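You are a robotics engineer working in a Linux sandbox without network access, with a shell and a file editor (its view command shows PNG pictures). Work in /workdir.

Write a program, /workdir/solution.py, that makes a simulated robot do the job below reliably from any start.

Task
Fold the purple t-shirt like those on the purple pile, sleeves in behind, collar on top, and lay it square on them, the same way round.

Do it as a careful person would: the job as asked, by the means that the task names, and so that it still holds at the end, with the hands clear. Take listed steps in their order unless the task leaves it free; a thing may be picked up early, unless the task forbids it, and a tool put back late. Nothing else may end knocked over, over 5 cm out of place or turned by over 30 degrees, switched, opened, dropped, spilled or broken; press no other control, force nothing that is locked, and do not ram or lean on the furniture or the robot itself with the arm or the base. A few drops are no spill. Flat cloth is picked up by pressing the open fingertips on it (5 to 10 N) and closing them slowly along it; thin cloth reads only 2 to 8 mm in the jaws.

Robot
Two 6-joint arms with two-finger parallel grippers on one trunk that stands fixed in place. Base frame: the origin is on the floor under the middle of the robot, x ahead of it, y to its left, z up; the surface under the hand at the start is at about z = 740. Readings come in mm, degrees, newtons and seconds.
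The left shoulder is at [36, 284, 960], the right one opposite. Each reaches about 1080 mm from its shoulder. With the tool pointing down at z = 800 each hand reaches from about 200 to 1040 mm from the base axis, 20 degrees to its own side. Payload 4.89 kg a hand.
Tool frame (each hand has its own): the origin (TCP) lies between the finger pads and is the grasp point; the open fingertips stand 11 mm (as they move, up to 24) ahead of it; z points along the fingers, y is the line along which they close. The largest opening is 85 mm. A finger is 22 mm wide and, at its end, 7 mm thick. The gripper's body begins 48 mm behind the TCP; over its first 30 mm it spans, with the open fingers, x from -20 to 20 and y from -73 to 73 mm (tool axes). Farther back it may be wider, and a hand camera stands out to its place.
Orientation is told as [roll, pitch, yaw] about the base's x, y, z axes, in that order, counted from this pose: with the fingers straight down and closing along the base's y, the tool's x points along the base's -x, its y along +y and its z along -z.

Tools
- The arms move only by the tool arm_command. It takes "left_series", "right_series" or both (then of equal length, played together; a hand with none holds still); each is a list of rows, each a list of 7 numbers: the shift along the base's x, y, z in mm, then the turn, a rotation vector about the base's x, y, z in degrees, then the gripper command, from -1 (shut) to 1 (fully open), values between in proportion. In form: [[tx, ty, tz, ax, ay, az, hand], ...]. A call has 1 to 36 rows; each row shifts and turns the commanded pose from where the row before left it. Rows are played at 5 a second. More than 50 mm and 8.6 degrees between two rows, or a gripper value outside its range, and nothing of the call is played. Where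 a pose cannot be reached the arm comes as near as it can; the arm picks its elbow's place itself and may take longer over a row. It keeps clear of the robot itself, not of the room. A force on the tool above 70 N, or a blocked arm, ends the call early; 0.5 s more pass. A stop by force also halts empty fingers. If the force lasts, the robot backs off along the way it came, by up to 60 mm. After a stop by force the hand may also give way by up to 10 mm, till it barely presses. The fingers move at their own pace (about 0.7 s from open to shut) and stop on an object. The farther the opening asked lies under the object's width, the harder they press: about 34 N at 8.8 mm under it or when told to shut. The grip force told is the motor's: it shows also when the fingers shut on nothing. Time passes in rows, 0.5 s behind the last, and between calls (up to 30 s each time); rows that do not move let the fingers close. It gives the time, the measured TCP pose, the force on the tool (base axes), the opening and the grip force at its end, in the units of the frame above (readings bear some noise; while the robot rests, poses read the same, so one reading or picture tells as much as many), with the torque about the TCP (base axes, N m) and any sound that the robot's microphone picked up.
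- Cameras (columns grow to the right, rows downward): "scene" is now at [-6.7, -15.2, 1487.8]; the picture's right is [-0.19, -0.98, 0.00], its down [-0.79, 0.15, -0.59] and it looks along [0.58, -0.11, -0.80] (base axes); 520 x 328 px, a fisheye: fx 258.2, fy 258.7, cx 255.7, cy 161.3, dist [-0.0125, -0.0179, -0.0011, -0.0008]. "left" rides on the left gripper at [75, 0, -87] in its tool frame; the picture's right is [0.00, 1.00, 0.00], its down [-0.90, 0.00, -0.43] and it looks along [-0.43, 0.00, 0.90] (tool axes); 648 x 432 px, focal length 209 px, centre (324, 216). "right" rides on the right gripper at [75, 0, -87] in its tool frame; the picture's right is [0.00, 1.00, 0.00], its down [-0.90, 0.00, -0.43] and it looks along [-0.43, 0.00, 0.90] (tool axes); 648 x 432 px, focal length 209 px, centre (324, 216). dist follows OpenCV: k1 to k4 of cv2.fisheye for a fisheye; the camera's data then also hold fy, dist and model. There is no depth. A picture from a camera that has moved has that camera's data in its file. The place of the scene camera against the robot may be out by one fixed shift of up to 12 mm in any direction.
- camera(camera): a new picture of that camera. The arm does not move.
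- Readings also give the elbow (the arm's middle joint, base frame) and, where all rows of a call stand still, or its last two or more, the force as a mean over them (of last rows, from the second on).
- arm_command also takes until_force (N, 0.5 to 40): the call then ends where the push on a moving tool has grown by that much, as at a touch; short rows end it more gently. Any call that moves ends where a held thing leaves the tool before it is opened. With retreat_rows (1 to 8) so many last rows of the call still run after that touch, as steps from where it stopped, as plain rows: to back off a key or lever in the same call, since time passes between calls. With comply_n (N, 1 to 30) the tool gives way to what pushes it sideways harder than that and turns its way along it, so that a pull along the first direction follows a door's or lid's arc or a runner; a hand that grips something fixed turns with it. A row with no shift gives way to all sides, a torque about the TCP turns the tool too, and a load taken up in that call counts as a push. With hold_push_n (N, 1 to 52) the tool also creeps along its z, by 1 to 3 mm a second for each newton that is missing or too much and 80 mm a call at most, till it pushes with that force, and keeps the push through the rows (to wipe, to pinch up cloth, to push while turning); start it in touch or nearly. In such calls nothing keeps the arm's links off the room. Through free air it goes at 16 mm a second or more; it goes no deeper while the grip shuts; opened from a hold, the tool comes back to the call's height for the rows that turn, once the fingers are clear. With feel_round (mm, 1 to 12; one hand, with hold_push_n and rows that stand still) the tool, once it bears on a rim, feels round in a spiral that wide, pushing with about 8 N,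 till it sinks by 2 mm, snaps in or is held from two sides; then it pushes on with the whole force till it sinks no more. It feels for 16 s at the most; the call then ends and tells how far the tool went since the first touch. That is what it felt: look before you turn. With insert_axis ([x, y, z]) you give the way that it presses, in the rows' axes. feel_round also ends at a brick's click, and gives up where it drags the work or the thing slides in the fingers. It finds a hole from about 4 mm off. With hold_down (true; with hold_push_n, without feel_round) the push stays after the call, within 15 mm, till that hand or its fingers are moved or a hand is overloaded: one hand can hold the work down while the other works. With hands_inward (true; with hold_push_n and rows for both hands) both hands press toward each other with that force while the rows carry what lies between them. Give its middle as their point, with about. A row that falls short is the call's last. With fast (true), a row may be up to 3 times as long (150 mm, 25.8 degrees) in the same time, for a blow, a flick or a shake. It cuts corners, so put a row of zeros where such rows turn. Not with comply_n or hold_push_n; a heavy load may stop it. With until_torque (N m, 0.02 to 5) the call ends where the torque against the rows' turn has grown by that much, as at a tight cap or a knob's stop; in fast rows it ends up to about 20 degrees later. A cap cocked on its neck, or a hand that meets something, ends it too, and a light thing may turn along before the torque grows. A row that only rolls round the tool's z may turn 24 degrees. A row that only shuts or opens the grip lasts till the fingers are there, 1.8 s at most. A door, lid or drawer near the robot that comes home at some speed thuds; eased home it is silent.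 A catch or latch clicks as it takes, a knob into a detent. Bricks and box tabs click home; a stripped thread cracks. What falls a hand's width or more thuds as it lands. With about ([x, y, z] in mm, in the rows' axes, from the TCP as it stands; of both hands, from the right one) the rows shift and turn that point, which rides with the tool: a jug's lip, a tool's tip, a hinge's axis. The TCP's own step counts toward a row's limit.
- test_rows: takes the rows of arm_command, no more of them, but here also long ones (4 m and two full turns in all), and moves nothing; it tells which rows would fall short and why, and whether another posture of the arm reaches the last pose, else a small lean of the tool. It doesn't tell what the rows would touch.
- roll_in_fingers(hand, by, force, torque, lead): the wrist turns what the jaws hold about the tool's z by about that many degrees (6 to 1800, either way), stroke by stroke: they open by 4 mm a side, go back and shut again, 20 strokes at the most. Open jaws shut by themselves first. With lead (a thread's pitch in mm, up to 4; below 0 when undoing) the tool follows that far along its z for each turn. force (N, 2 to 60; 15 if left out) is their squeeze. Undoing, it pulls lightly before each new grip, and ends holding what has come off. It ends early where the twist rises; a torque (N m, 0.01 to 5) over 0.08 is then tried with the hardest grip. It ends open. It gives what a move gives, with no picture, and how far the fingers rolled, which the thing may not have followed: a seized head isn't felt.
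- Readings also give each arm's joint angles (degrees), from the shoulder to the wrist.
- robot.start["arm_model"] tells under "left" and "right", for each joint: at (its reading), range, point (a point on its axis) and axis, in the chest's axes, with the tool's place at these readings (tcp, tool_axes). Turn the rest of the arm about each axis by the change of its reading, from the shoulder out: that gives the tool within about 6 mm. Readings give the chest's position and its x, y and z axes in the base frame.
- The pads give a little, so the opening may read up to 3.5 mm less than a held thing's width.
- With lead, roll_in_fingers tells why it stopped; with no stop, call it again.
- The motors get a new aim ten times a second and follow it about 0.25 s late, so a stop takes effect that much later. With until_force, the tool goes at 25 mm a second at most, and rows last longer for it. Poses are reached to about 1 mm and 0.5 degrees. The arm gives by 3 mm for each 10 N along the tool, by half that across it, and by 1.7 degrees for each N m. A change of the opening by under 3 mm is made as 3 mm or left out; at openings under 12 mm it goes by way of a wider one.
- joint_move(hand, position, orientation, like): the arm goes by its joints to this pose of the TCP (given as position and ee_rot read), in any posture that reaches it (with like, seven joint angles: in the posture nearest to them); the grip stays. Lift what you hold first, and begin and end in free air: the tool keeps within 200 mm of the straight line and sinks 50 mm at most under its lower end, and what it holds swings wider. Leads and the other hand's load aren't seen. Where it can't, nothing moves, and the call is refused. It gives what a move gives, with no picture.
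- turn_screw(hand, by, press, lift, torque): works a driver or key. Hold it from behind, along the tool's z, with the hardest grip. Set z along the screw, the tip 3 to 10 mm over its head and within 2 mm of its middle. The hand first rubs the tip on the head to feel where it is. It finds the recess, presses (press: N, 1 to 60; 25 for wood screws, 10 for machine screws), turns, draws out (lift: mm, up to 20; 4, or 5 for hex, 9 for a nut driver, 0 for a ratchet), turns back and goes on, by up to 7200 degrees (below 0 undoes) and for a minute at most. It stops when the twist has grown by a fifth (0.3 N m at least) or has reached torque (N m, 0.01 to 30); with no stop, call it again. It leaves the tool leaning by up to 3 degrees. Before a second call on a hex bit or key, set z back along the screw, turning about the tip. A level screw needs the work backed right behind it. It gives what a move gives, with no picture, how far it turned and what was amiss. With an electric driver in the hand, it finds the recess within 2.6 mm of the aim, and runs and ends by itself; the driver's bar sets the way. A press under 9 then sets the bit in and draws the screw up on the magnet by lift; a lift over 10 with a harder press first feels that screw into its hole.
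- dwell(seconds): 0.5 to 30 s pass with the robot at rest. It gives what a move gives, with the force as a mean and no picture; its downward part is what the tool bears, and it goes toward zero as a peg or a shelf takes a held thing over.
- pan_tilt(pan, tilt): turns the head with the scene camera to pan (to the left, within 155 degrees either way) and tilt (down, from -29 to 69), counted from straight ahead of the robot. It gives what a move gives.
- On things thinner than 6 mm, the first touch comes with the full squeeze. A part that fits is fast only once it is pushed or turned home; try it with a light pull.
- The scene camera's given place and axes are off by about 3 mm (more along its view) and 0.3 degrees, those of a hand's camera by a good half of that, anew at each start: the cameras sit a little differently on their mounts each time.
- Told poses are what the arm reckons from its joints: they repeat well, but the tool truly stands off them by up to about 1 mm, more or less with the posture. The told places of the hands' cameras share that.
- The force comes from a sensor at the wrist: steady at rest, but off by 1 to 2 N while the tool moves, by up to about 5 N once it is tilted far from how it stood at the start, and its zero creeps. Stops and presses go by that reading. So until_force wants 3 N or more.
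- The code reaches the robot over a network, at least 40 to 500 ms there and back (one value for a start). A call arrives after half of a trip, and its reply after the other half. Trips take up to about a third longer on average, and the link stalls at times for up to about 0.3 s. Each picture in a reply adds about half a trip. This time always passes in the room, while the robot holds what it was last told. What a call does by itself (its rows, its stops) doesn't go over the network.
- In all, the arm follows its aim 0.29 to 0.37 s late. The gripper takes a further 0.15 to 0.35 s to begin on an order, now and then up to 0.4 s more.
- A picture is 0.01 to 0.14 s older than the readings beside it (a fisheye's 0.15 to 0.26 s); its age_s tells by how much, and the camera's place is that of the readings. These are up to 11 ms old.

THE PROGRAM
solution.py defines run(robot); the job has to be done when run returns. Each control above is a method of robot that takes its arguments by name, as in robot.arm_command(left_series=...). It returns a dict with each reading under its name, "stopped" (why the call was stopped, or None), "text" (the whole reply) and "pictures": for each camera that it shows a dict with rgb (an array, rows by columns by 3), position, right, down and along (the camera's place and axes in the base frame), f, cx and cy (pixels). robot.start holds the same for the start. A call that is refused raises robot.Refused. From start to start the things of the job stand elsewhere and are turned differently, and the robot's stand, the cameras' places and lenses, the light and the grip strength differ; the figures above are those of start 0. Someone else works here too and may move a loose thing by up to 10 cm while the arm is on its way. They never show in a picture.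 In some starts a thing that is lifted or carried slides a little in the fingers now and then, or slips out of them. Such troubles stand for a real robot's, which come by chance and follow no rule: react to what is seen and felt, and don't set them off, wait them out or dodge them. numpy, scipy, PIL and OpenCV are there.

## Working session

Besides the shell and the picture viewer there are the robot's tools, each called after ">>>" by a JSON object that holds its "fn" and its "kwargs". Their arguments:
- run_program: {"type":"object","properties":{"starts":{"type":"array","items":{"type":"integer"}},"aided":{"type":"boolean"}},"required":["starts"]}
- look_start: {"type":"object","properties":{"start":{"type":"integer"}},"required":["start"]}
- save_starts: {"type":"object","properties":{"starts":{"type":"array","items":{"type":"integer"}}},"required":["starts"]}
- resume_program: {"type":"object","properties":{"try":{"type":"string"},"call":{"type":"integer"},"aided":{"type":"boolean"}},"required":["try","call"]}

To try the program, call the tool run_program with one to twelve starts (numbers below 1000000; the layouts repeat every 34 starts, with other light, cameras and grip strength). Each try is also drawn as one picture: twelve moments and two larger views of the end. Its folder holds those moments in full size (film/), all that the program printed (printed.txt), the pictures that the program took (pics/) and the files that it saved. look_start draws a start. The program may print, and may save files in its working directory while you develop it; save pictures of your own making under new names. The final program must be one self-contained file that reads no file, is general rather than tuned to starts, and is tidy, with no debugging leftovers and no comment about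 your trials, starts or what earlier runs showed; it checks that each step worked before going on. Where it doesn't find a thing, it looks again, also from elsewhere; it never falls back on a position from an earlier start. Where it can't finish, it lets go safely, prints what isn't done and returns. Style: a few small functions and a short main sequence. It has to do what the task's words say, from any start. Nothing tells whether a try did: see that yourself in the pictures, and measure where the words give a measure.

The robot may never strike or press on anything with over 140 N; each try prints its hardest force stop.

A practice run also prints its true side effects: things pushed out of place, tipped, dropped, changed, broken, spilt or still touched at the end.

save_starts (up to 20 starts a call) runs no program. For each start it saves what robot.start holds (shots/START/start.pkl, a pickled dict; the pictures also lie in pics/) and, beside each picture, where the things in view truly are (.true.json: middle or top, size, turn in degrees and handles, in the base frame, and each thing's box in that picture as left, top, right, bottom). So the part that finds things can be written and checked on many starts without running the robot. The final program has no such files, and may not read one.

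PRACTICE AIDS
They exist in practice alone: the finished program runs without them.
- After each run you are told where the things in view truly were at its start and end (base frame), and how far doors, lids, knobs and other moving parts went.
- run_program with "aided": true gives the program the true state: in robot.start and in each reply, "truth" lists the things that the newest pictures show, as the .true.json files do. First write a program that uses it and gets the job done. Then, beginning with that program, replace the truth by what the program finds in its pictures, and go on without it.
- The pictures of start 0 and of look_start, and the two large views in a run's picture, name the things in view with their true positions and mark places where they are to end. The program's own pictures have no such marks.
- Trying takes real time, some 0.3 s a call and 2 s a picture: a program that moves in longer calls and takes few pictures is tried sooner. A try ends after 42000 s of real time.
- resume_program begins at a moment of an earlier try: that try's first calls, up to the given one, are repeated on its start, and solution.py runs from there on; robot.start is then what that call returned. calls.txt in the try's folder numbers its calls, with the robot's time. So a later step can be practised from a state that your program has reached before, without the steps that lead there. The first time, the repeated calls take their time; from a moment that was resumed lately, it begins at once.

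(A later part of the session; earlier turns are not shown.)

```bash
cd /workdir; cat dev/lg.sh; for s in 300 291 288 304; do echo "##### $s"; grep '==\|!' runs/024_start$s/log.txt | grep -v "^== {" | cut -c1-165 | head -75; done
```

```text
#!/bin/bash
awk '/^#/{if(match($0,/t=[0-9.]+ real=[0-9]+/))t=substr($0,RSTART+2,RLENGTH-2); n=$1} /^==/&&!/cap/{print n,t,$0} /^ +!/{print "   ",$0} /stopped/&&!/as much as was asked/{print substr($0,1,12), substr($0,index($0,"stopped"))}' runs/$1/log.txt | sed -E 's/([0-9]\.[0-9][0-9])[0-9]+/\1/g; s/centre=array//; s/heading=//; s/, length=0, width=0//; s/ real=/\//; s/== //; s/ +/ /g' | cut -c1-${2:-150}
##### 300
== pushed Box(centre=array([ 583.6, -244.2]), heading=-55.59926620490243, length=214.13110851331425, width=196.81599828275836)
== pushed Box(centre=array([ 768.3, -436.1]), heading=-52.24079895659473, length=213.30639880881824, width=195.94280520346746)
== LOOK area 33956.25 support 258 Box(centre=array([1105.1, -256.5]), heading=119.27493082767747, length=0, width=0)
== holds [(8.3, 510)]
== lay 2.2 Box(centre=array([777.1,  35.9]), heading=225, length=0, width=0) -1 -1 275.1885169785562
== LOOK area 111262.5 support 431 Box(centre=array([ 443.8, -110.3]), heading=13.86200468201218, length=0, width=0)
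== holds [(8.0, 490), (9.7, 400), (12.5, 510), (12.9, 400), (13.7, 510)]
== lay 11.8 Box(centre=array([ 417.8, -311.8]), heading=45, length=0, width=0) 1 1 253.36521935081157
== LOOK area 117275.0 support 457 Box(centre=array([ 346.3, -346.5]), heading=59.11990974480378, length=0, width=0)
== side 1 [0.7 1.1 2.5 0.9 8.  1.3]
== side -1 [0.  0.  1.4 0.9 1.9 1.3]
== holds [(7.3, 400), (12.4, 510), (12.5, 510), (13.0, 510), (17.3, 400)]
== lay 6.7 Box(centre=array([ 736.6, -281.7]), heading=135, length=0, width=0) -1 -1 405.9012364494711
== LOOK area 141637.5 support 865 Box(centre=array([ 486.8, -323.2]), heading=36.52177302860207, length=0, width=0)
== side 1 [0.  0.  0.5 0.2 0.5 0.5]
== side -1 [0.3 0.4 1.1 0.2 1.7 0.5]
== plan 5.456370291036939 Box(centre=array([ 985.8, -179.7]), heading=140, length=0, width=0) 1 ['left', 'right']
== op1 reads [3.1, 4.1]
== crease 0.041 -118 bent 2.4
== second: nape [458.  91.] seam 211 hem -19 tip [345. 257.] faults [0.7 0.8 0.5 0.6 0.2]
== grips ('left', 'right') [339. 138.   3.   2.] [ 349. -111.    3.   -9.]
== strip Box(centre=array([829.3, -38.4]), heading=142.20472356632587, length=460.75586278574843, width=205.26679619457104) out 15.0 off [230.7   2.3] widths [207. 2
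== slide 150 held {'left': array([426.9, -84.3]), 'right': array([408.7,  84.5])} op3 reads {'left': 5.1, 'right': 6.5} op2 side right
== hem [-8.  2.] 201 3
== faults: moon [-42.  12.] turn -7 out 9 creases 0.011
== packet Box(centre=array([830.9, -39.2]), heading=318.68907037489606, length=230.60893565147114, width=217.08037666169875) []
== faults: moon [-42.  12.] turn -7 out 9 creases 0.011
== pushed Box(centre=array([ 768., -436.]), heading=-52.532460492693595, length=213.96897077430577, width=196.26508839890667)
== pushed Box(centre=array([ 586.8, -232.5]), heading=-53.010850764029655, length=213.5432403577919, width=196.489123215775)
== pile Box(centre=array([ 586.9, -232. ]), heading=-52.925374835709015, length=213.4666777575374, width=196.80039071282042)
== corners {'left': array([97.3, 96. ]), 'right': array([ 97.3, -96. ])}
== op4 reads [8.5, 8.8]
== peek
== faults: moon [-46.  23.] turn -11 out 20 creases 0.106
== END ['a part sticks out']
== side view [ 0  1  7 15 21 26 33 36 31 26 26 29 30 32 34 33 28 17  8  8 11 49 44 39 32] 44.0
== TROUBLE the shirt is not where it was left
== TROUBLE the shirt is not where it was left
== TROUBLE the shirt is not where it was left
== TROUBLE the shirt is not where it was left
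== TROUBLE the shirt is not where it was left
== TROUBLE the shirt is not where it was left
== TROUBLE the shirt is not where it was left
== TROUBLE the shirt is not where it was left
== TROUBLE the shirt is not where it was left
== TROUBLE the shirt is not where it was left
== TROUBLE the shirt is not where it was left
== TROUBLE the shirt is not where it was left
== TROUBLE the shirt is not where it was left
== TROUBLE the shirt is not where it was left
== TROUBLE the shirt is not where it was left
== TROUBLE the shirt is not where it was left
== TROUBLE the shirt is not where it was left
== TROUBLE the shirt is not where it was left
== TROUBLE the shirt is not where it was left
== TROUBLE the shirt is not where it was left
== TROUBLE the shirt is not where it was left
== TROUBLE the shirt is not where it was left
== TROUBLE the shirt is not where it was left
== TROUBLE the shirt is not where it was left
== TROUBLE the shirt is not where it was left
== TROUBLE the shirt is not where it was left
== TROUBLE the shirt is not where it was left
== TROUBLE the shirt is not where it was left
== TROUBLE the shirt is not where it was left
== TROUBLE the shirt is not where it was left
== TROUBLE the shirt is not where it was left
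== TROUBLE the shirt is not where it was left
== TROUBLE the shirt is not where it was left
== TROUBLE the shirt is not where it was left
== TROUBLE the shirt is not where it was left
== TROUBLE the shirt is not where it was left
== TROUBLE the shirt is not where it was left
== TROUBLE the shirt is not where it was left
== TROUBLE the shirt is not where it was left
##### 291
== LOOK area 34162.5 support 291 Box(centre=array([880.5, 197.3]), heading=147.73990468280513, length=0, width=0)
== holds [(8.3, 510)]
== lay 0.2 Box(centre=array([844., 288.]), heading=165, length=0, width=0) -1 -1 296.9031045188063
== LOOK area 115768.75 support 423 Box(centre=array([561.4, 520. ]), heading=312.64880100120905, length=0, width=0)
== side 1 [2.3 1.9 3.3 0.3 0.3 0.2]
== side -1 [1.5 0.4 1.7 0.3 1.9 0.2]
== holds [(5.2, 490), (9.7, 400), (12.2, 510), (19.2, 510)]
== lay 4.7 Box(centre=array([594., 488.]), heading=-60, length=0, width=0) 1 1 238.45799421595444
== LOOK area 121662.5 support 444 Box(centre=array([570.7, 549.8]), heading=318.0958502091793, length=0, width=0)
== side 1 [1.8 1.6 2.3 0.6 5.7 0.9]
== side -1 [0.5 0.3 1.2 0.6 1.2 0.9]
== holds [(5.2, 455), (9.0, 400), (12.2, 510), (13.4, 510), (18.5, 490)]
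== lay 9.4 Box(centre=array([869., 338.]), heading=165, length=0, width=0) -1 -1 381.33350744624727
== LOOK area 149050.0 support 803 Box(centre=array([506.2, 474.9]), heading=326.0968374359865, length=0, width=0)
== side 1 [0.  0.6 0.8 0.7 0.6 0.7]
== side -1 [0.  0.  0.7 0.7 6.  0.7]
== holds [(4.5, 455), (5.0, 400), (6.0, 490), (11.1, 510), (12.1, 510)]
== lay 6.9 Box(centre=array([844., 313.]), heading=165, length=0, width=0) -1 -1 219.4343840124077
== LOOK area 149343.75 support 893 Box(centre=array([423.3, 414.9]), heading=347.61882190374297, length=0, width=0)
== side 1 [0.  0.  0.3 0.1 2.  0.8]
== side -1 [0.  0.  0.6 0.1 4.1 0.8]
== holds [(4.4, 490), (4.5, 400), (9.0, 455), (11.5, 510), (11.6, 510)]
== lay 7.6 Box(centre=array([419., 438.]), heading=-15, length=0, width=0) 1 1 293.02921149723875
== LOOK area 158612.5 support 1073 Box(centre=array([397.1, 443.5]), heading=344.0785765994355, length=0, width=0)
== side 1 [0.  0.  0.2 0.6 2.5 0.3]
== side -1 [0.  0.  0.5 0.6 0.1 0.3]
== holds [(4.7, 455), (6.6, 400), (11.1, 510), (12.0, 490), (12.1, 510)]
== lay 6.9 Box(centre=array([819., 313.]), heading=165, length=0, width=0) -1 -1 227.42334722200795
== LOOK area 158900.0 support 1077 Box(centre=array([399.1, 434.6]), heading=343.66788650381267, length=0, width=0)
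== side 1 [0.  0.  0.2 0.3 2.  0.4]
== side -1 [0.  0.  0.4 0.3 1.4 0.4]
== holds [(3.3, 490), (4.0, 400), (10.2, 510), (10.5, 510), (10.7, 455)]
== lay 7.9 Box(centre=array([419., 438.]), heading=-15, length=0, width=0) 1 1 313.9847482062467
== LOOK area 165443.75 support 1102 Box(centre=array([396.9, 439.7]), heading=345.6294544724683, length=0, width=0)
== side 1 [0.  0.  0.1 0.6 0.4 0. ]
== side -1 [0.  0.3 0.1 0.6 0.2 0. ]
== plan 16.713338316127015 Box(centre=array([794., 613.]), heading=250, length=0, width=0) -1 ['right', 'left']
== op1 reads [2.4, 4.0]
== crease -0.027 117 bent 1.5
== second: nape [447. 102.] seam 217 hem -18 tip [ 346. -259.] faults [0.1 0.6 0.5 0.1 0.1]
== grips ('right', 'left') [ 331. -143.    4.   -2.] [341. 116.   4.  21.]
== strip Box(centre=array([726.1, 409.9]), heading=248.18825163459476, length=450.1121976285468, width=200.8586331608987) out 15.0 off [226.6  -3.8] widths [203. 198
== slide 300 held {'left': array([415. , -75.7]), 'right': array([421.7,  78.8])} op3 reads {'left': 4.8, 'right': 4.8} op2 side left
== hem [-13.   9.] 207 -6
== faults: moon [-28. -18.] turn 3 out 6 creases 0.13
== packet Box(centre=array([682.7, 272.6]), heading=427.31232261807975, length=212.31552308808955, width=220.56967085638072) ['its collar is out of place']
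== faults: moon [-28. -18.] turn 3 out 6 creases 0.13
== TROUBLE the shirt is not folded square
== LOOK area 45893.75 support 164 Box(centre=array([526.5, -51.3]), heading=52.309712420883585, length=0, width=0)
== apart reads [3.2, 4.4] [28, 28]
== lay 6.7 Box(centre=array([869., 238.]), heading=150, length=0, width=0) -1 -1 170.33707097120828
== LOOK area 111825.0 support 349 Box(centre=array([490.4, 368.1]), heading=-19.4610769483013, length=0, width=0)
== holds [(5.2, 490), (10.2, 400), (10.9, 510), (11.6, 510)]
== lay 7.7 Box(centre=array([394., 438.]), heading=-15, length=0, width=0) 1 1 279.976812549865
== LOOK area 156156.25 support 991 Box(centre=array([369.5, 442.2]), heading=-15.8785275058381, length=0, width=0)
== side 1 [0.  0.  0.1 0.3 0.1 0.2]
== side -1 [0.  0.5 0.4 0.3 3.5 0.2]
== FINAL
##### 288
== LOOK area 33900.0 support 274 Box(centre=array([950.8, 124.7]), heading=137.67440654383546, length=0, width=0)
== holds [(8.4, 510)]
== lay 0.3 Box(centre=array([886., 259.]), heading=165, length=0, width=0) -1 -1 284.63196668320916
== LOOK area 116687.5 support 436 Box(centre=array([606.8, 493.7]), heading=311.67458038915936, length=0, width=0)
== side 1 [2.4 1.9 2.5 0.3 1.1 0.4]
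== side -1 [1.2 0.1 1.2 0.3 3.2 0.4]
== holds [(5.1, 490), (10.0, 400), (11.5, 510), (13.0, 510), (19.3, 510)]
== lay 7.6 Box(centre=array([486., 509.]), heading=-30, length=0, width=0) 1 1 221.39335843097132
== LOOK area 118912.5 support 450 Box(centre=array([431.4, 555.5]), heading=345.6737645813785, length=0, width=0)
== side 1 [2.  1.2 2.2 0.7 5.3 0.6]
== side -1 [0.8 0.3 0.7 0.7 0.8 0.6]
== holds [(12.3, 510), (13.6, 510), (18.7, 490)]
== lay 0.3 Box(centre=array([886., 234.]), heading=165, length=0, width=0) -1 -1 231.19692946623948
== LOOK area 123768.75 support 625 Box(centre=array([476. , 260.5]), heading=375.3025732079724, length=0, width=0)
== side 1 [2.6 0.  0.5 0.5 2.8 0.4]
== side -1 [0.8 0.5 2.5 0.5 0.1 0.4]
== holds [(7.0, 490), (13.4, 510), (13.4, 510), (14.2, 510), (21.2, 510)]
== lay 7.6 Box(centre=array([486., 509.]), heading=-30, length=0, width=0) 1 1 222.88496743258318
== LOOK area 140118.75 support 671 Box(centre=array([448.6, 498.9]), heading=-34.47151514460842, length=0, width=0)
== side 1 [0.1 0.  0.1 0.1 0.5 1. ]
== side -1 [0.9 1.1 1.4 0.1 7.8 1. ]
== holds [(5.0, 455), (11.6, 400), (14.2, 510), (14.3, 490), (21.8, 510)]
== lay 7.7 Box(centre=array([886., 334.]), heading=165, length=0, width=0) -1 -1 347.53366324496807
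== LOOK area 161593.75 support 969 Box(centre=array([494.4, 437. ]), heading=353.64560680283256, length=0, width=0)
== side 1 [0.  0.  0.4 0.4 0.9 0.1]
== side -1 [0.  0.5 0.5 0.4 0.1 0.1]
== holds [(4.5, 490), (11.3, 510), (13.1, 510), (14.1, 510)]
== lay 8.2 Box(centre=array([436., 409.]), heading=-15, length=0, width=0) 1 1 305.3480200429463
== LOOK area 159512.5 support 1016 Box(centre=array([402.4, 422.9]), heading=338.9404278888646, length=0, width=0)
== side 1 [0.  0.  0.1 0.4 0.  0.3]
== side -1 [0.  0.7 0.5 0.4 1.6 0.3]
== holds [(3.8, 455), (7.9, 400), (11.8, 510), (12.6, 490), (12.9, 510)]
== lay 7.2 Box(centre=array([886., 309.]), heading=165, length=0, width=0) -1 -1 242.33770306614292
== LOOK area 164493.75 support 1205 Box(centre=array([481. , 443.6]), heading=-16.307817283028893, length=0, width=0)
== side 1 [0.  0.  0.7 0.4 0.5 0.1]
== side -1 [0.  0.  0.7 0.4 0.6 0.1]
== holds [(3.7, 400), (3.7, 490), (9.6, 455), (9.6, 510), (10.1, 510)]
== lay 0.4 Box(centre=array([461., 459.]), heading=-15, length=0, width=0) 1 1 415.60287347741655
== LOOK area 158043.75 support 1201 Box(centre=array([646.5, 635.7]), heading=251.0287773719346, length=0, width=0)
== side 1 [0.  0.  0.1 0.2 0.1 0.1]
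== side -1 [0.  0.3 0.2 0.2 1.2 0.1]
== plan 5.907235226572456 Box(centre=array([636., 559.]), heading=250, length=0, width=0) 1 ['right', 'left']
== op1 reads [3.5, 3.2]
== crease 0.04 -122 bent 1.0
== second: nape [464.  94.] seam 239 hem -3 tip [352. 258.] faults [0.6 0.1 0.1 0.1 0.1]
== grips ('right', 'left') [353. 141.  19.  30.] [ 360. -113.   19.  -25.]
== strip Box(centre=array([550.7, 353.8]), heading=251.87403887735186, length=463.5921672046139, width=202.10390217690195) out 11.0 off [234.6   4. ] widths [201. 20
== slide 225 held {'left': array([433.2, -81.1]), 'right': array([426. ,  77.4])} op3 reads {'left': 3.5, 'right': 4.8} op2 side right
== hem [-2.  0.] 204 -1
== faults: moon [-48.   8.] turn -3 out 9 creases 0.088
== packet Box(centre=array([531.4, 287.1]), heading=433.07896638572157, length=234.39948646572233, width=209.78941634926565) []
== faults: moon [-48.   8.] turn -3 out 9 creases 0.088
== pile Box(centre=array([635., -69.]), heading=-5.639071341752052, length=211.21521867082004, width=193.35742811955214)
== corners {'left': array([99.2, 96. ]), 'right': array([ 99.2, -96. ])}
== op4 reads [9.0, 10.9]
== peek
== faults: moon [-45.  10.] turn -1 out 10 creases 0.093
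== END []
== side view [21 23 23 24 25 26 27 30 32 33 35 33  8  5  6 33 31 30 28 26 26 28 26 22  0] 33.0
== FINAL
##### 304
== LOOK area 33656.25 support 250 Box(centre=array([1010.1, -523.5]), heading=123.98177952489566, length=0, width=0)
== holds [(8.0, 510)]
== lay 3.8 Box(centre=array([ 543. , -363.8]), heading=45, length=0, width=0) 1 1 244.89860133367753
== LOOK area 82356.25 support 397 Box(centre=array([ 545.4, -555.1]), heading=80.80381596171361, length=0, width=0)
== holds [(12.1, 510), (12.6, 510), (14.1, 510), (14.1, 510), (19.1, 510)]
== TROUBLE a pinch missed the cloth
== LOOK area 82318.75 support 385 Box(centre=array([ 540.5, -544.7]), heading=82.33794860381393, length=0, width=0)
== holds [(12.3, 510), (13.0, 510), (13.2, 510), (16.0, 510)]
== lay 8.7 Box(centre=array([ 984.9, -204.7]), heading=210, length=0, width=0) -1 1 453.847458691091
== LOOK area 104956.25 support 647 Box(centre=array([1187.5, -215.5]), heading=176.90772907279276, length=0, width=0)
== holds [(4.5, 455), (13.8, 510), (14.4, 510), (15.5, 400), (16.1, 510)]
== lay 8.0 Box(centre=array([949.6, -98.6]), heading=225, length=0, width=0) -1 -1 253.66189737185795
== LOOK area 152187.5 support 812 Box(centre=array([ 630.1, -365.2]), heading=37.076100835122595, length=0, width=0)
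== side 1 [0.2 0.8 0.8 1.3 3.  0.6]
== side -1 [0.  0.  0.9 1.3 4.2 0.6]
== holds [(6.8, 490), (12.4, 400), (14.1, 510), (14.9, 510), (16.2, 455)]
== lay 9.2 Box(centre=array([ 543. , -399.1]), heading=45, length=0, width=0) 1 1 244.98034719436097
== LOOK area 148106.25 support 709 Box(centre=array([ 521. , -401.2]), heading=43.52363586431165, length=0, width=0)
== side 1 [0.  0.6 0.4 0.  2.7 1. ]
== side -1 [0.  0.1 0.9 0.  5.3 1. ]
== holds [(6.2, 455), (10.7, 400), (10.9, 400), (13.4, 510), (15.1, 510)]
== lay 7.6 Box(centre=array([949.6, -98.6]), heading=225, length=0, width=0) -1 -1 240.0590186523193
== LOOK area 154787.5 support 1044 Box(centre=array([ 644.8, -408. ]), heading=45.747852371114085, length=0, width=0)
== side 1 [0.  0.  0.2 0.3 1.7 0.9]
== side -1 [0.  0.  0.2 0.3 5.7 0.9]
== holds [(6.2, 490), (9.6, 400), (12.0, 510), (12.1, 510), (14.5, 510)]
== lay 14.6 Box(centre=array([ 543. , -399.1]), heading=45, length=0, width=0) 1 1 307.31173457546043
== LOOK area 158950.0 support 893 Box(centre=array([ 522.2, -412.5]), heading=43.900633880773206, length=0, width=0)
== side 1 [0.  0.1 0.4 0.2 0.8 0.7]
== side -1 [0.  0.5 0.5 0.2 3.7 0.7]
== plan 11.439364064851443 Box(centre=array([1002.6, -434.5]), heading=130, length=0, width=0) 1 ['left', 'right']
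== op1 reads [3.2, 3.6]
== crease 0.033 -123 bent 0.9
== second: nape [454. 100.] seam 235 hem -5 tip [358. 264.] faults [0.2 0.2 0.1 1.9 0.1]
== TROUBLE the open side does not lie flat
     ! right hand out of reach, approached as far as the arm can: row 1 (row 1: joint 3 at its end (1 is at the shoulder); short by 6.0 mm and 0.0 degrees)
== LOOK area 130843.75 support 805 Box(centre=array([1037.5, -425.8]), heading=134.33112947414193, length=0, width=0)
== holds [(4.0, 455), (5.4, 400), (8.7, 400), (10.0, 510), (10.6, 510)]
== lay 7.4 Box(centre=array([949.6, -98.6]), heading=225, length=0, width=0) -1 -1 227.5870808678124
== LOOK area 145193.75 support 919 Box(centre=array([ 636.6, -384.3]), heading=43.08363914590686, length=0, width=0)
== side 1 [0.3 0.  0.3 0.2 3.3 0.7]
== side -1 [0.  0.  0.4 0.2 3.3 0.7]
== holds [(4.2, 490), (5.1, 400), (10.6, 510), (11.9, 510), (12.4, 455)]
== lay 14.7 Box(centre=array([ 543. , -399.1]), heading=45, length=0, width=0) 1 1 308.29139564496097
== LOOK area 156975.0 support 830 Box(centre=array([ 523. , -415.2]), heading=39.99439473876263, length=0, width=0)
== side 1 [0.  0.2 0.2 0.2 1.6 1.2]
== side -1 [0.  0.6 0.6 0.2 9.3 1.2]
== holds [(5.5, 455), (5.7, 400), (11.0, 510), (12.8, 510), (12.9, 490)]
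== lay 7.5 Box(centre=array([949.6, -98.6]), heading=225, length=0, width=0) -1 -1 234.07919155580066
== LOOK area 153937.5 support 904 Box(centre=array([ 648.5, -418.4]), heading=48.66044406728342, length=0, width=0)
== side 1 [0.  0.  0.  0.1 3.9 1. ]
== side -1 [0.  0.  0.7 0.1 3.4 1. ]
== holds [(6.8, 490), (10.0, 400), (10.5, 510), (10.9, 510), (13.8, 455)]
== lay 13.0 Box(centre=array([ 578.4, -434.5]), heading=45, length=0, width=0) 1 1 291.1277175931635
== LOOK area 152856.25 support 891 Box(centre=array([ 562.2, -454.5]), heading=41.61018482400486, length=0, width=0)
== side 1 [0.  0.  0.5 0.5 6.8 1.3]
== side -1 [0.  0.3 0.2 0.5 3.3 1.3]
== holds [(7.1, 455), (11.0, 400), (11.2, 510), (12.6, 510), (18.1, 490)]
== lay 7.6 Box(centre=array([949.6, -98.6]), heading=225, length=0, width=0) -1 -1 236.89950132378493
== LOOK area 151481.25 support 1042 Box(centre=array([ 646.1, -400.1]), heading=46.80686079767702, length=0, width=0)
== side 1 [0.  0.  0.1 0.  4.3 0.9]
== side -1 [0.  0.  0.2 0.  3.9 0.9]
== holds [(6.3, 490), (9.5, 400), (10.6, 510), (10.9, 510), (13.4, 510)]
== lay 15.5 Box(centre=array([ 543. , -399.1]), heading=45, length=0, width=0) 1 1 318.34252259376086
== LOOK area 159937.5 support 859 Box(centre=array([ 529. , -409.5]), heading=43.94231074405767, length=0, width=0)
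== side 1 [0.  0.  0.2 0.1 1.  0.9]
== side -1 [0.  0.5 0.2 0.1 5.9 0.9]
== plan 11.439364064851443 Box(centre=array([1002.6, -434.5]), heading=130, length=0, width=0) 1 ['left', 'right']
== op1 reads [3.2, 3.6]
== crease 0.015 -119 bent 0.9
== second: nape [449.  95.] seam 237 hem -1 tip [363. 261.] faults [0.5 0.2 0.  2.9 0.1]
== TROUBLE the open side does not lie flat
     ! right hand out of reach, approached as far as the arm can: row 1 (row 1: joint 3 at its end (1 is at the shoulder); short by 5.0 mm and 0.0 degrees)
== LOOK area 126387.5 support 770 Box(centre=array([1038.6, -427.6]), heading=132.69292183419492, length=0, width=0)
== FINAL
```

```bash
cd /workdir; for s in 338 273 301 296; do echo "##### $s"; dev/lg.sh 024_start$s 135 | grep -v "holds\|^#[0-9]* [0-9./]* grips\|corners"; done
```

```text
##### 338
#9 27.2/42 LOOK area 33781.25 support 240 Box(([1003. , -531.8]), 122.54)
#14 47.4/1035 lay 2.1 Box(([1013.1, -156.8]), 210) -1 -1 280.01
#20 63.4/1675 LOOK area 109625.0 support 319 Box(([ 656.1, -208.8]), 0.05)
#25 77.0/2009 lay 11.5 Box(([ 584.5, -433.1]), 45) 1 1 266.55
#31 93.5/2253 LOOK area 153750.0 support 852 Box(([ 546.7, -436.3]), 38.49)
#31 93.5/2253 side 1 [0. 0. 0.4 0.6 0.3 0.2]
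#31 93.5/2253 side -1 [0. 0.5 0.6 0.6 0.5 0.2]
#31 93.5/2253 plan 11.80 Box(([1008.7, -439.7]), 130) 1 ['left', 'right']
#33 107.0/2367 op1 reads [4.3, 5.1]
#39 126.3/2553 crease 0.08 -139 bent 1.6
#39 126.3/2553 second: nape [446. 91.] seam 216 hem -16 tip [364. 269.] faults [0.7 0.7 0.4 0.8 0.2]
#47 152.6/2777 strip Box(([ 885.1, -270.6]), 133.77, length=448.52, width=203.27) out 15.0 off [226.3 6.5] widths [195. 198. 204. 207. 
#49 165.2/2935 slide 300 held {'left': array([413.6, -86. ]), 'right': array([405.4, 78.5])} op3 reads {'left': 4.9, 'right': 5.9} op2 
#52 170.2/3034 hem [-5. 6.] 199 4
#58 182.8/3277 faults: moon [-41. 17.] turn -1 out 9 creases 0.03
#58 182.8/3277 packet Box(([ 775.5, -161.5]), 311.23, length=222.23, width=215.83) []
#58 182.8/3277 faults: moon [-41. 17.] turn -1 out 9 creases 0.03
#60 187.1/3282 pile Box(([ 451., -488.]), -40.84, length=216.49, width=198.54)
#62 196.1/3446 op4 reads [8.4, 8.9]
#68 212.0/3982 peek
#77 231.5/4122 faults: moon [-45. 20.] turn -6 out 13 creases 0.10
#77 231.5/4122 END []
#80 238.8/4129 side view [17 19 23 26 28 30 34 36 36 37 36 35 31 29 24 11 9 8 11 38 40 39 36 0 0] 39.0
#89 263.1/4352 apart reads [3.2, 4.9] [28, 28]
#93 273.0/4498 lay 7.5 Box(([943.4, -85.1]), 225) -1 -1 170.50
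#99 291.0/4645 LOOK area 111343.75 support 516 Box(([ 613. , -327.5]), 404.17)
#104 309.6/4882 lay 9.9 Box(([ 567.1, -415.2]), 45) 1 1 231.35
#110 324.8/5111 LOOK area 137200.0 support 523 Box(([ 520.8, -408.5]), 403.89)
#110 324.8/5111 side 1 [0. 0.6 0.9 0.3 4.3 0.5]
#110 324.8/5111 side -1 [0. 0.4 0.9 0.3 0.6 0.5]
#110 324.8/5111 plan 11.20 Box(([ 883.1, -561.5]), 130) -1 ['left', 'right']
#112 338.3/5261 op1 reads [2.7, 4.1]
#118 356.7/5505 crease 0.02 124 bent 0.9
#118 356.7/5505 second: nape [442. 96.] seam 232 hem -16 tip [ 358. -266.] faults [0.5 0.3 0.5 1.4 0.1]
#118 356.7/5505 TROUBLE the open side does not lie flat
#124 365.2/5512 LOOK area 126206.25 support 701 Box(([ 876.7, -605.9]), 129.52)
#129 381.7/5701 lay 7.5 Box(([ 960.9, -103. ]), 225) -1 -1 207.12
#135 400.8/5949 LOOK area 118475.0 support 412 Box(([ 725.8, -431.9]), 51.84)
#135 400.8/5949 side 1 [0.6 0. 1.2 1.2 1.9 0.5]
#135 400.8/5949 side -1 [0.8 0. 2.6 1.2 1.3 0.5]
#140 416.0/6145 lay 10.0 Box(([ 567.1, -415.2]), 45) 1 1 228.22
#146 430.6/6302 LOOK area 131556.25 support 469 Box(([ 508.1, -407.4]), 28.07)
#146 430.6/6302 side 1 [0.9 0.9 1. 0. 1.6 0.8]
#146 430.6/6302 side -1 [1.3 0.3 1.9 0. 4.6 0.8]
#148 436.9/6306 FINAL
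##### 273
#9 24.9/45 LOOK area 33818.75 support 253 Box(([ 945. , -264.3]), 113.45)
#14 38.0/625 lay 2.2 Box(([ 903.4, -100.2]), 135) -1 1 251.07
#23 60.3/1323 pushed Box(([ 529.1, -178.3]), -40.81, length=210.91, width=194.47)
#29 79.7/1349 pushed Box(([ 711. , -346.2]), -38.53, length=211.85, width=194.51)
#29 79.7/1349 LOOK area 64800.0 support 376 Box(([1165. , 103.4]), 215.88)
#34 102.9/1987 lay 0.6 Box(([ 374.5, -213.3]), 45) 1 1 211.11
#40 116.1/2193 LOOK area 121206.25 support 532 Box(([ 375.5, -264.2]), 36.12)
#40 116.1/2193 side 1 [0. 0. 0.4 0.2 1.2 0.9]
#40 116.1/2193 side -1 [0.8 0.6 1.4 0.2 5. 0.9]
#45 134.1/2384 lay 8.1 Box(([563.6, 195.8]), -30) 1 1 431.13
#51 148.0/2510 LOOK area 142175.0 support 973 Box(([577.9, -50.5]), 67.15)
#51 148.0/2510 side 1 [1.1 0. 0.2 0.9 1.3 0.5]
#51 148.0/2510 side -1 [0. 0. 0.7 0.9 1.5 0.5]
#55 arm_co stopped in row 4 (right hand): the held thing left the tool; the commanded pose is now the measured one
#55 163.9/2674 TROUBLE the cloth slipped
#65 182.7/2845 LOOK area 68356.25 support 309 Box(([682.9, 207.3]), 223.76)
#69 arm_co stopped in row 10 (right hand): the held thing left the tool; the commanded pose is now the measured one
#69 202.7/3115 TROUBLE the cloth slipped
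#79 223.8/3415 LOOK area 49412.5 support 280 Box(([323. , -68.6]), 34.43)
#84 241.8/3727 lay 3.2 Box(([ 357.1, -231.2]), 45) 1 1 301.91
#90 257.6/3923 LOOK area 132537.5 support 512 Box(([ 635.9, -359.1]), 120.92)
#90 257.6/3923 side 1 [0.6 0.3 2.9 0.9 6.3 1.7]
#90 257.6/3923 side -1 [1.1 1.5 4.3 0.9 7. 1.7]
#95 274.1/4143 lay 5.5 Box(([920.4, -47. ]), 135) -1 -1 264.39
#101 291.2/4299 LOOK area 159037.5 support 1142 Box(([603.4, 242.9]), -43.22)
#101 291.2/4299 side 1 [0. 0. 0.2 0.1 0. 0.2]
#101 291.2/4299 side -1 [0. 0. 0.2 0.1 1.5 0.2]
#101 291.2/4299 plan 3.63 Box(([827.1, 323. ]), 230) 1 ['right', 'left']
#103 303.8/4404 TROUBLE a pinch missed the cloth
#109 312.4/4446 LOOK area 157331.25 support 1129 Box(([601.7, 242.9]), 317.05)
#109 312.4/4446 side 1 [0. 0. 0.4 0.2 0.1 0.3]
#109 312.4/4446 side -1 [0. 0. 0.2 0.2 1.9 0.3]
#109 312.4/4446 plan 3.63 Box(([827.1, 323. ]), 230) 1 ['right', 'left']
#111 324.9/4512 TROUBLE a pinch missed the cloth
#117 334.2/4546 LOOK area 155381.25 support 1053 Box(([600.1, 245.8]), -42.86)
#122 353.8/4702 lay 8.2 Box(([563.6, 195.8]), -30) 1 1 436.40
#128 367.7/4832 LOOK area 146875.0 support 1017 Box(([784.1, 297.9]), 233.58)
#128 367.7/4832 side 1 [0. 0. 0.3 0.3 0.9 0.3]
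#128 367.7/4832 side -1 [0. 0. 1.2 0.3 3.4 0.3]
#128 367.7/4832 plan 3.63 Box(([827.1, 323. ]), 230) 1 ['right', 'left']
#130 375.2/4912 op1 reads [4.0, 4.0]
#136 389.9/5125 crease 0.04 -124 bent 3.6
#136 389.9/5125 second: nape [454. 93.] seam 225 hem -14 tip [352. 262.] faults [0.6 0.5 0.4 0.6 0.1]
#144 410.9/5425 strip Box(([677.1, 163.9]), 232.11, length=452.33, width=197.24) out 14.0 off [230.1 2. ] widths [208. 195. 198. 202. 2
#146 422.0/5591 slide 150 held {'left': array([418. , -84.1]), 'right': array([408.7, 75.4])} op3 reads {'left': 5.5, 'right': 8.0} op2
#149 425.2/5672 hem [3. 8.] 195 5
#155 435.7/5834 faults: moon [-54. 1.] turn -5 out 9 creases 0.23
#155 435.7/5834 packet Box(([683.6, 151.6]), 415.44, length=225.68, width=203.51) []
#155 435.7/5834 faults: moon [-54. 1.] turn -5 out 9 creases 0.23
#158 442.3/5839 pushed Box(([ 711.6, -346.4]), -38.51, length=211.54, width=194.47)
#164 462.9/5858 pushed Box(([ 524.8, -170.9]), -41.30, length=210.39, width=194.87)
#166 470.0/5869 pile Box(([ 524.5, -170.2]), -41.69, length=210.01, width=194.43)
#168 479.4/6033 op4 reads [11.2, 12.0]
#174 493.6/6576 peek
#183 510.9/6622 faults: moon [-48. 14.] turn -4 out 7 creases 0.25
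#183 510.9/6622 END []
#186 517.5/6626 side view [18 20 22 25 26 28 30 30 35 38 37 38 39 9 7 6 5 6 33 32 33 31 1 0 0] 38.0
#188 520.9/6628 FINAL
##### 301
#9 16.3/29 LOOK area 35612.5 support 286 Box(([865.5, 150.7]), 151.92)
#14 30.8/944 lay 0.7 Box(([761., 124.]), 150) -1 -1 289.47
#20 45.5/1542 LOOK area 116675.0 support 414 Box(([525.3, 384.9]), 306.97)
#20 45.5/1542 side 1 [1.2 1.4 3.1 2.1 1.6 0.3]
#20 45.5/1542 side -1 [2. 0.6 2.7 2.1 1. 0.3]
#25 59.1/1993 lay 4.8 Box(([336., 324.]), -15) 1 1 280.66
#31 72.8/2223 LOOK area 150125.0 support 786 Box(([290.5, 360.5]), 330.08)
#31 72.8/2223 side 1 [1.2 0. 0.5 0.2 0. 0.2]
#31 72.8/2223 side -1 [1.1 0.8 1.6 0.2 2.5 0.2]
#36 85.5/2361 lay 0.0 Box(([761., 274.]), 165) -1 -1 427.00
#42 98.6/2471 LOOK area 160118.75 support 1043 Box(([677.8, 507.2]), 260.03)
#42 98.6/2471 side 1 [0.3 0. 0.4 0.5 0.9 0.1]
#42 98.6/2471 side -1 [0. 0.6 0.6 0.5 0.1 0.1]
#42 98.6/2471 plan 2.47 Box(([561., 524.]), 250) 1 ['right', 'left']
#44 108.6/2568 op1 reads [4.3, 4.1]
#50 121.5/2697 crease 0.01 -120 bent 0.5
#50 121.5/2697 second: nape [460. 103.] seam 251 hem 4 tip [356. 256.] faults [0.1 0.1 0.1 0.5 0.1]
#58 136.6/2844 strip Box(([477.9, 316. ]), 250.51, length=463.82, width=211.33) out 11.0 off [232.5 6.8] widths [217. 217. 215. 212. 21
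#60 146.3/2973 slide 150 held {'left': array([430.3, -81.9]), 'right': array([419.7, 82.2])} op3 reads {'left': 3.6, 'right': 6.7} op2 
#63 149.6/3031 hem [ 6. 15.] 225 -5
#69 157.7/3136 faults: moon [-52. 19.] turn -6 out 7 creases 0.07
#69 157.7/3136 packet Box(([487.2, 293.6]), 432.27, length=235.02, width=229.49) []
#69 157.7/3136 TROUBLE the shirt is not folded square
#75 162.7/3141 LOOK area 54031.25 support 193 Box(([378.3, -36. ]), 81.81)
#77 172.9/3347 apart reads [1.9, 6.5] [28, 28]
#80 178.5/3458 lay 1.2 Box(([811., 149.]), 165) -1 -1 170.76
#86 193.9/3642 LOOK area 124162.5 support 589 Box(([431.1, 311. ]), 345.28)
#86 193.9/3642 side 1 [0. 0. 1.2 1.5 2.8 0.3]
#86 193.9/3642 side -1 [0. 0.1 2.1 1.5 0.7 0.3]
#91 210.3/3865 lay 3.4 Box(([336., 324.]), -15) 1 1 259.91
#97 223.4/4013 LOOK area 154831.25 support 954 Box(([308.7, 322.2]), 342.11)
#97 223.4/4013 side 1 [0. 0.1 0.1 1.1 0.8 0.1]
#97 223.4/4013 side -1 [0. 0.7 0.6 1.1 0.9 0.1]
#97 223.4/4013 plan 2.47 Box(([561., 524.]), 250) 1 ['right', 'left']
#99 235.6/4140 op1 reads [3.6, 4.1]
#105 252.2/4337 crease -0.01 -119 bent 0.8
#105 252.2/4337 second: nape [466. 90.] seam 257 hem 14 tip [342. 233.] faults [0.8 0.3 0.4 2.1 0.4]
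#105 252.2/4337 TROUBLE the open side does not lie flat
#111 259.0/4346 LOOK area 122343.75 support 560 Box(([542.5, 545.9]), 246.42)
#116 275.8/4560 lay 1.2 Box(([836., 399.]), 180) -1 -1 414.81
#122 290.2/4684 LOOK area 134650.0 support 868 Box(([754. , 594.9]), 272.74)
#122 290.2/4684 side 1 [0.3 0. 1.4 0.5 5.2 0.6]
#122 290.2/4684 side -1 [0. 0. 0.3 0.5 0.2 0.6]
#122 290.2/4684 plan 3.29 Box(([761., 424.]), 240) -1 ['right', 'left']
#124 300.5/4844 op1 reads [3.1, 4.1]
#130 314.9/5130 crease -0.02 119 bent 1.9
#130 314.9/5130 second: nape [470. 97.] seam 201 hem 14 tip [ 338. -249.] faults [0.4 1. 0.4 0.6 0.3]
#138 336.1/5413 strip Box(([668.3, 237.7]), 238.58, length=471.33, width=197.50) out 14.0 off [237.2 -1.5] widths [205. 191. 200. 203. 
#140 347.1/5595 slide 225 held {'left': array([428.7, -79. ]), 'right': array([441.1, 78.3])} op3 reads {'left': 4.3, 'right': 6.0} op2
#143 351.6/5712 hem [ 2. -3.] 208 -7
#149 361.0/5863 faults: moon [-55. -9.] turn -3 out 7 creases 0.03
#149 361.0/5863 packet Box(([626.6, 174.4]), 419.41, length=234.17, width=213.25) []
#149 361.0/5863 faults: moon [-55. -9.] turn -3 out 7 creases 0.03
#151 363.4/5866 pile Box(([ 400.5, -125.7]), -3.78, length=213.66, width=195.05)
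#153 374.0/6095 op4 reads [6.5, 8.4]
#159 386.9/6409 peek
#168 401.2/6479 faults: moon [-55. -2.] turn -2 out 24 creases 0.05
#168 401.2/6479 END ['a part sticks out']
#171 406.3/6483 side view [12 15 21 28 32 36 37 39 38 36 37 38 39 38 36 37 36 33 29 22 20 19 19 16 0] 39.0
#173 409.7/6485 FINAL
##### 296
#9 20.3/37 LOOK area 34400.0 support 278 Box(([ 886.7, -123.1]), 157.61)
#14 40.5/1090 lay 0.0 Box(([750.5, -32.5]), 135) -1 -1 283.85
#20 55.5/1726 LOOK area 114406.25 support 473 Box(([610.7, 298.4]), 286.32)
#25 72.0/2161 lay 0.3 Box(([324.8, 10.5]), 15) 1 1 213.82
#31 87.6/2333 LOOK area 137725.0 support 545 Box(([281.8, 46.6]), 14.92)
#31 87.6/2333 side 1 [0.8 1.4 1.1 2.1 4. 0.5]
#31 87.6/2333 side -1 [0.7 0.3 1.8 2.1 0.1 0.5]
#36 101.6/2451 lay 0.8 Box(([795.6, 268.3]), 210) -1 -1 322.07
#42 115.9/2593 LOOK area 164118.75 support 998 Box(([423.4, 86.9]), 383.04)
#42 115.9/2593 side 1 [0. 0. 0.6 1.1 0. 0. ]
#42 115.9/2593 side -1 [0. 0. 0.8 1.1 0.2 0. ]
#42 115.9/2593 plan 0.06 Box(([775.5, -32.1]), 150) 1 ['left', 'right']
#44 126.1/2656 op1 reads [3.2, 3.6]
#51 147.2/2837 crease 0.01 -103 bent 4.4
#51 147.2/2837 second: nape [454. 83.] seam 208 hem -11 tip [358. 246.] faults [1.1 0.8 0.3 0.9 0.2]
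#51 147.2/2837 TROUBLE the open side does not lie flat
#57 154.2/2843 LOOK area 117650.0 support 758 Box(([809.6, 0.2]), 153.11)
#62 169.5/2958 lay 0.0 Box(([823.9, 68.7]), 165) -1 -1 438.40
#68 183.7/3068 LOOK area 128968.75 support 658 Box(([ 662.2, -112.5]), 67.97)
#68 183.7/3068 side 1 [0. 0. 0.3 1.6 0.7 0.5]
#68 183.7/3068 side -1 [0.9 0. 1.5 1.6 3.1 0.5]
#73 200.2/3294 lay 0.0 Box(([422.3, 162.2]), -15) 1 1 422.94
#79 214.0/3456 LOOK area 145568.75 support 759 Box(([483.3, -67.6]), 81.35)
#79 214.0/3456 side 1 [0.6 0. 0.2 1.3 1.2 0.3]
#79 214.0/3456 side -1 [0. 0. 0.7 1.3 0.5 0.3]
#84 225.7/3593 lay 0.0 Box(([823.9, 68.7]), 165) -1 -1 441.70
#90 238.0/3739 LOOK area 147462.5 support 769 Box(([631.7, -89.4]), 65.87)
#90 238.0/3739 side 1 [0.1 0. 0.7 0.2 0. 0.1]
#90 238.0/3739 side -1 [0.6 0. 0.3 0.2 1.1 0.1]
#90 238.0/3739 plan 0.06 Box(([775.5, -32.1]), 150) 1 ['left', 'right']
#92 246.7/3812 op1 reads [3.2, 4.8]
#99 263.4/4059 crease 0.02 -119 bent 1.0
#99 263.4/4059 second: nape [467. 81.] seam 224 hem -4 tip [338. 251.] faults [1.3 0.5 0.1 1.4 0.3]
#99 263.4/4059 TROUBLE the open side does not lie flat
#105 270.4/4065 LOOK area 118312.5 support 869 Box(([824.3, 18.4]), 155.49)
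#110 283.2/4217 lay 0.0 Box(([823.9, 68.7]), 165) -1 -1 440.17
#116 297.4/4361 LOOK area 126706.25 support 617 Box(([ 680.7, -112.5]), 72.99)
#116 297.4/4361 side 1 [0. 0. 0.4 1.7 1.2 0.5]
#116 297.4/4361 side -1 [0.6 0. 2. 1.7 2.2 0.5]
#121 313.9/4525 lay 0.0 Box(([422.3, 162.2]), -15) 1 1 420.62
#127 327.3/4618 LOOK area 146125.0 support 650 Box(([452.4, -68.1]), 72.71)
#127 327.3/4618 side 1 [0.8 0. 1. 1.1 0.2 0.2]
#127 327.3/4618 side -1 [1.1 0.5 0.8 1.1 0.3 0.2]
#127 327.3/4618 plan 0.06 Box(([775.5, -32.1]), 150) 1 ['left', 'right']
#129 336.1/4668 op1 reads [3.2, 3.2]
#135 352.0/4839 crease 0.03 -118 bent 1.0
#135 352.0/4839 second: nape [454. 67.] seam 249 hem 17 tip [329. 225.] faults [2. 0.1 0.5 1.1 0.6]
#135 352.0/4839 TROUBLE the open side does not lie flat
#141 358.8/4845 LOOK area 111350.0 support 577 Box(([790.3, -2.1]), 147.01)
#146 378.2/5107 lay 0.0 Box(([773.9, 67.9]), 150) -1 -1 424.97
#152 393.4/5289 LOOK area 112118.75 support 431 Box(([546.2, -16.1]), 55.90)
#157 412.4/5600 lay 0.0 Box(([346.1, 235.9]), -15) 1 1 341.66
#163 428.0/5782 LOOK area 134100.0 support 384 Box(([353.9, 30.4]), 66.59)
#163 428.0/5782 side 1 [0.6 0.4 0.7 2.8 1.8 0.3]
#163 428.0/5782 side -1 [1. 1.1 1.7 2.8 0.6 0.3]
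#168 443.7/5998 lay 0.4 Box(([645.2, 290.8]), 255) -1 -1 248.97
#174 459.1/6179 LOOK area 135200.0 support 416 Box(([ 498.3, -128.3]), 68.82)
#174 459.1/6179 side 1 [0.2 0.8 0.6 1.6 0.2 0.3]
#174 459.1/6179 side -1 [0.2 0.6 1.3 1.6 2.8 0.3]
#179 477.0/6364 lay 0.5 Box(([323.9, 60.5]), 0) 1 1 292.38
#185 492.3/6462 LOOK area 126962.5 support 510 Box(([284. , 43.5]), 9.78)
#185 492.3/6462 side 1 [0. 0.4 2.2 3.8 1.1 0.5]
#185 492.3/6462 side -1 [0.9 0. 1.7 3.8 3.8 0.5]
#187 496.7/6466 FINAL
```

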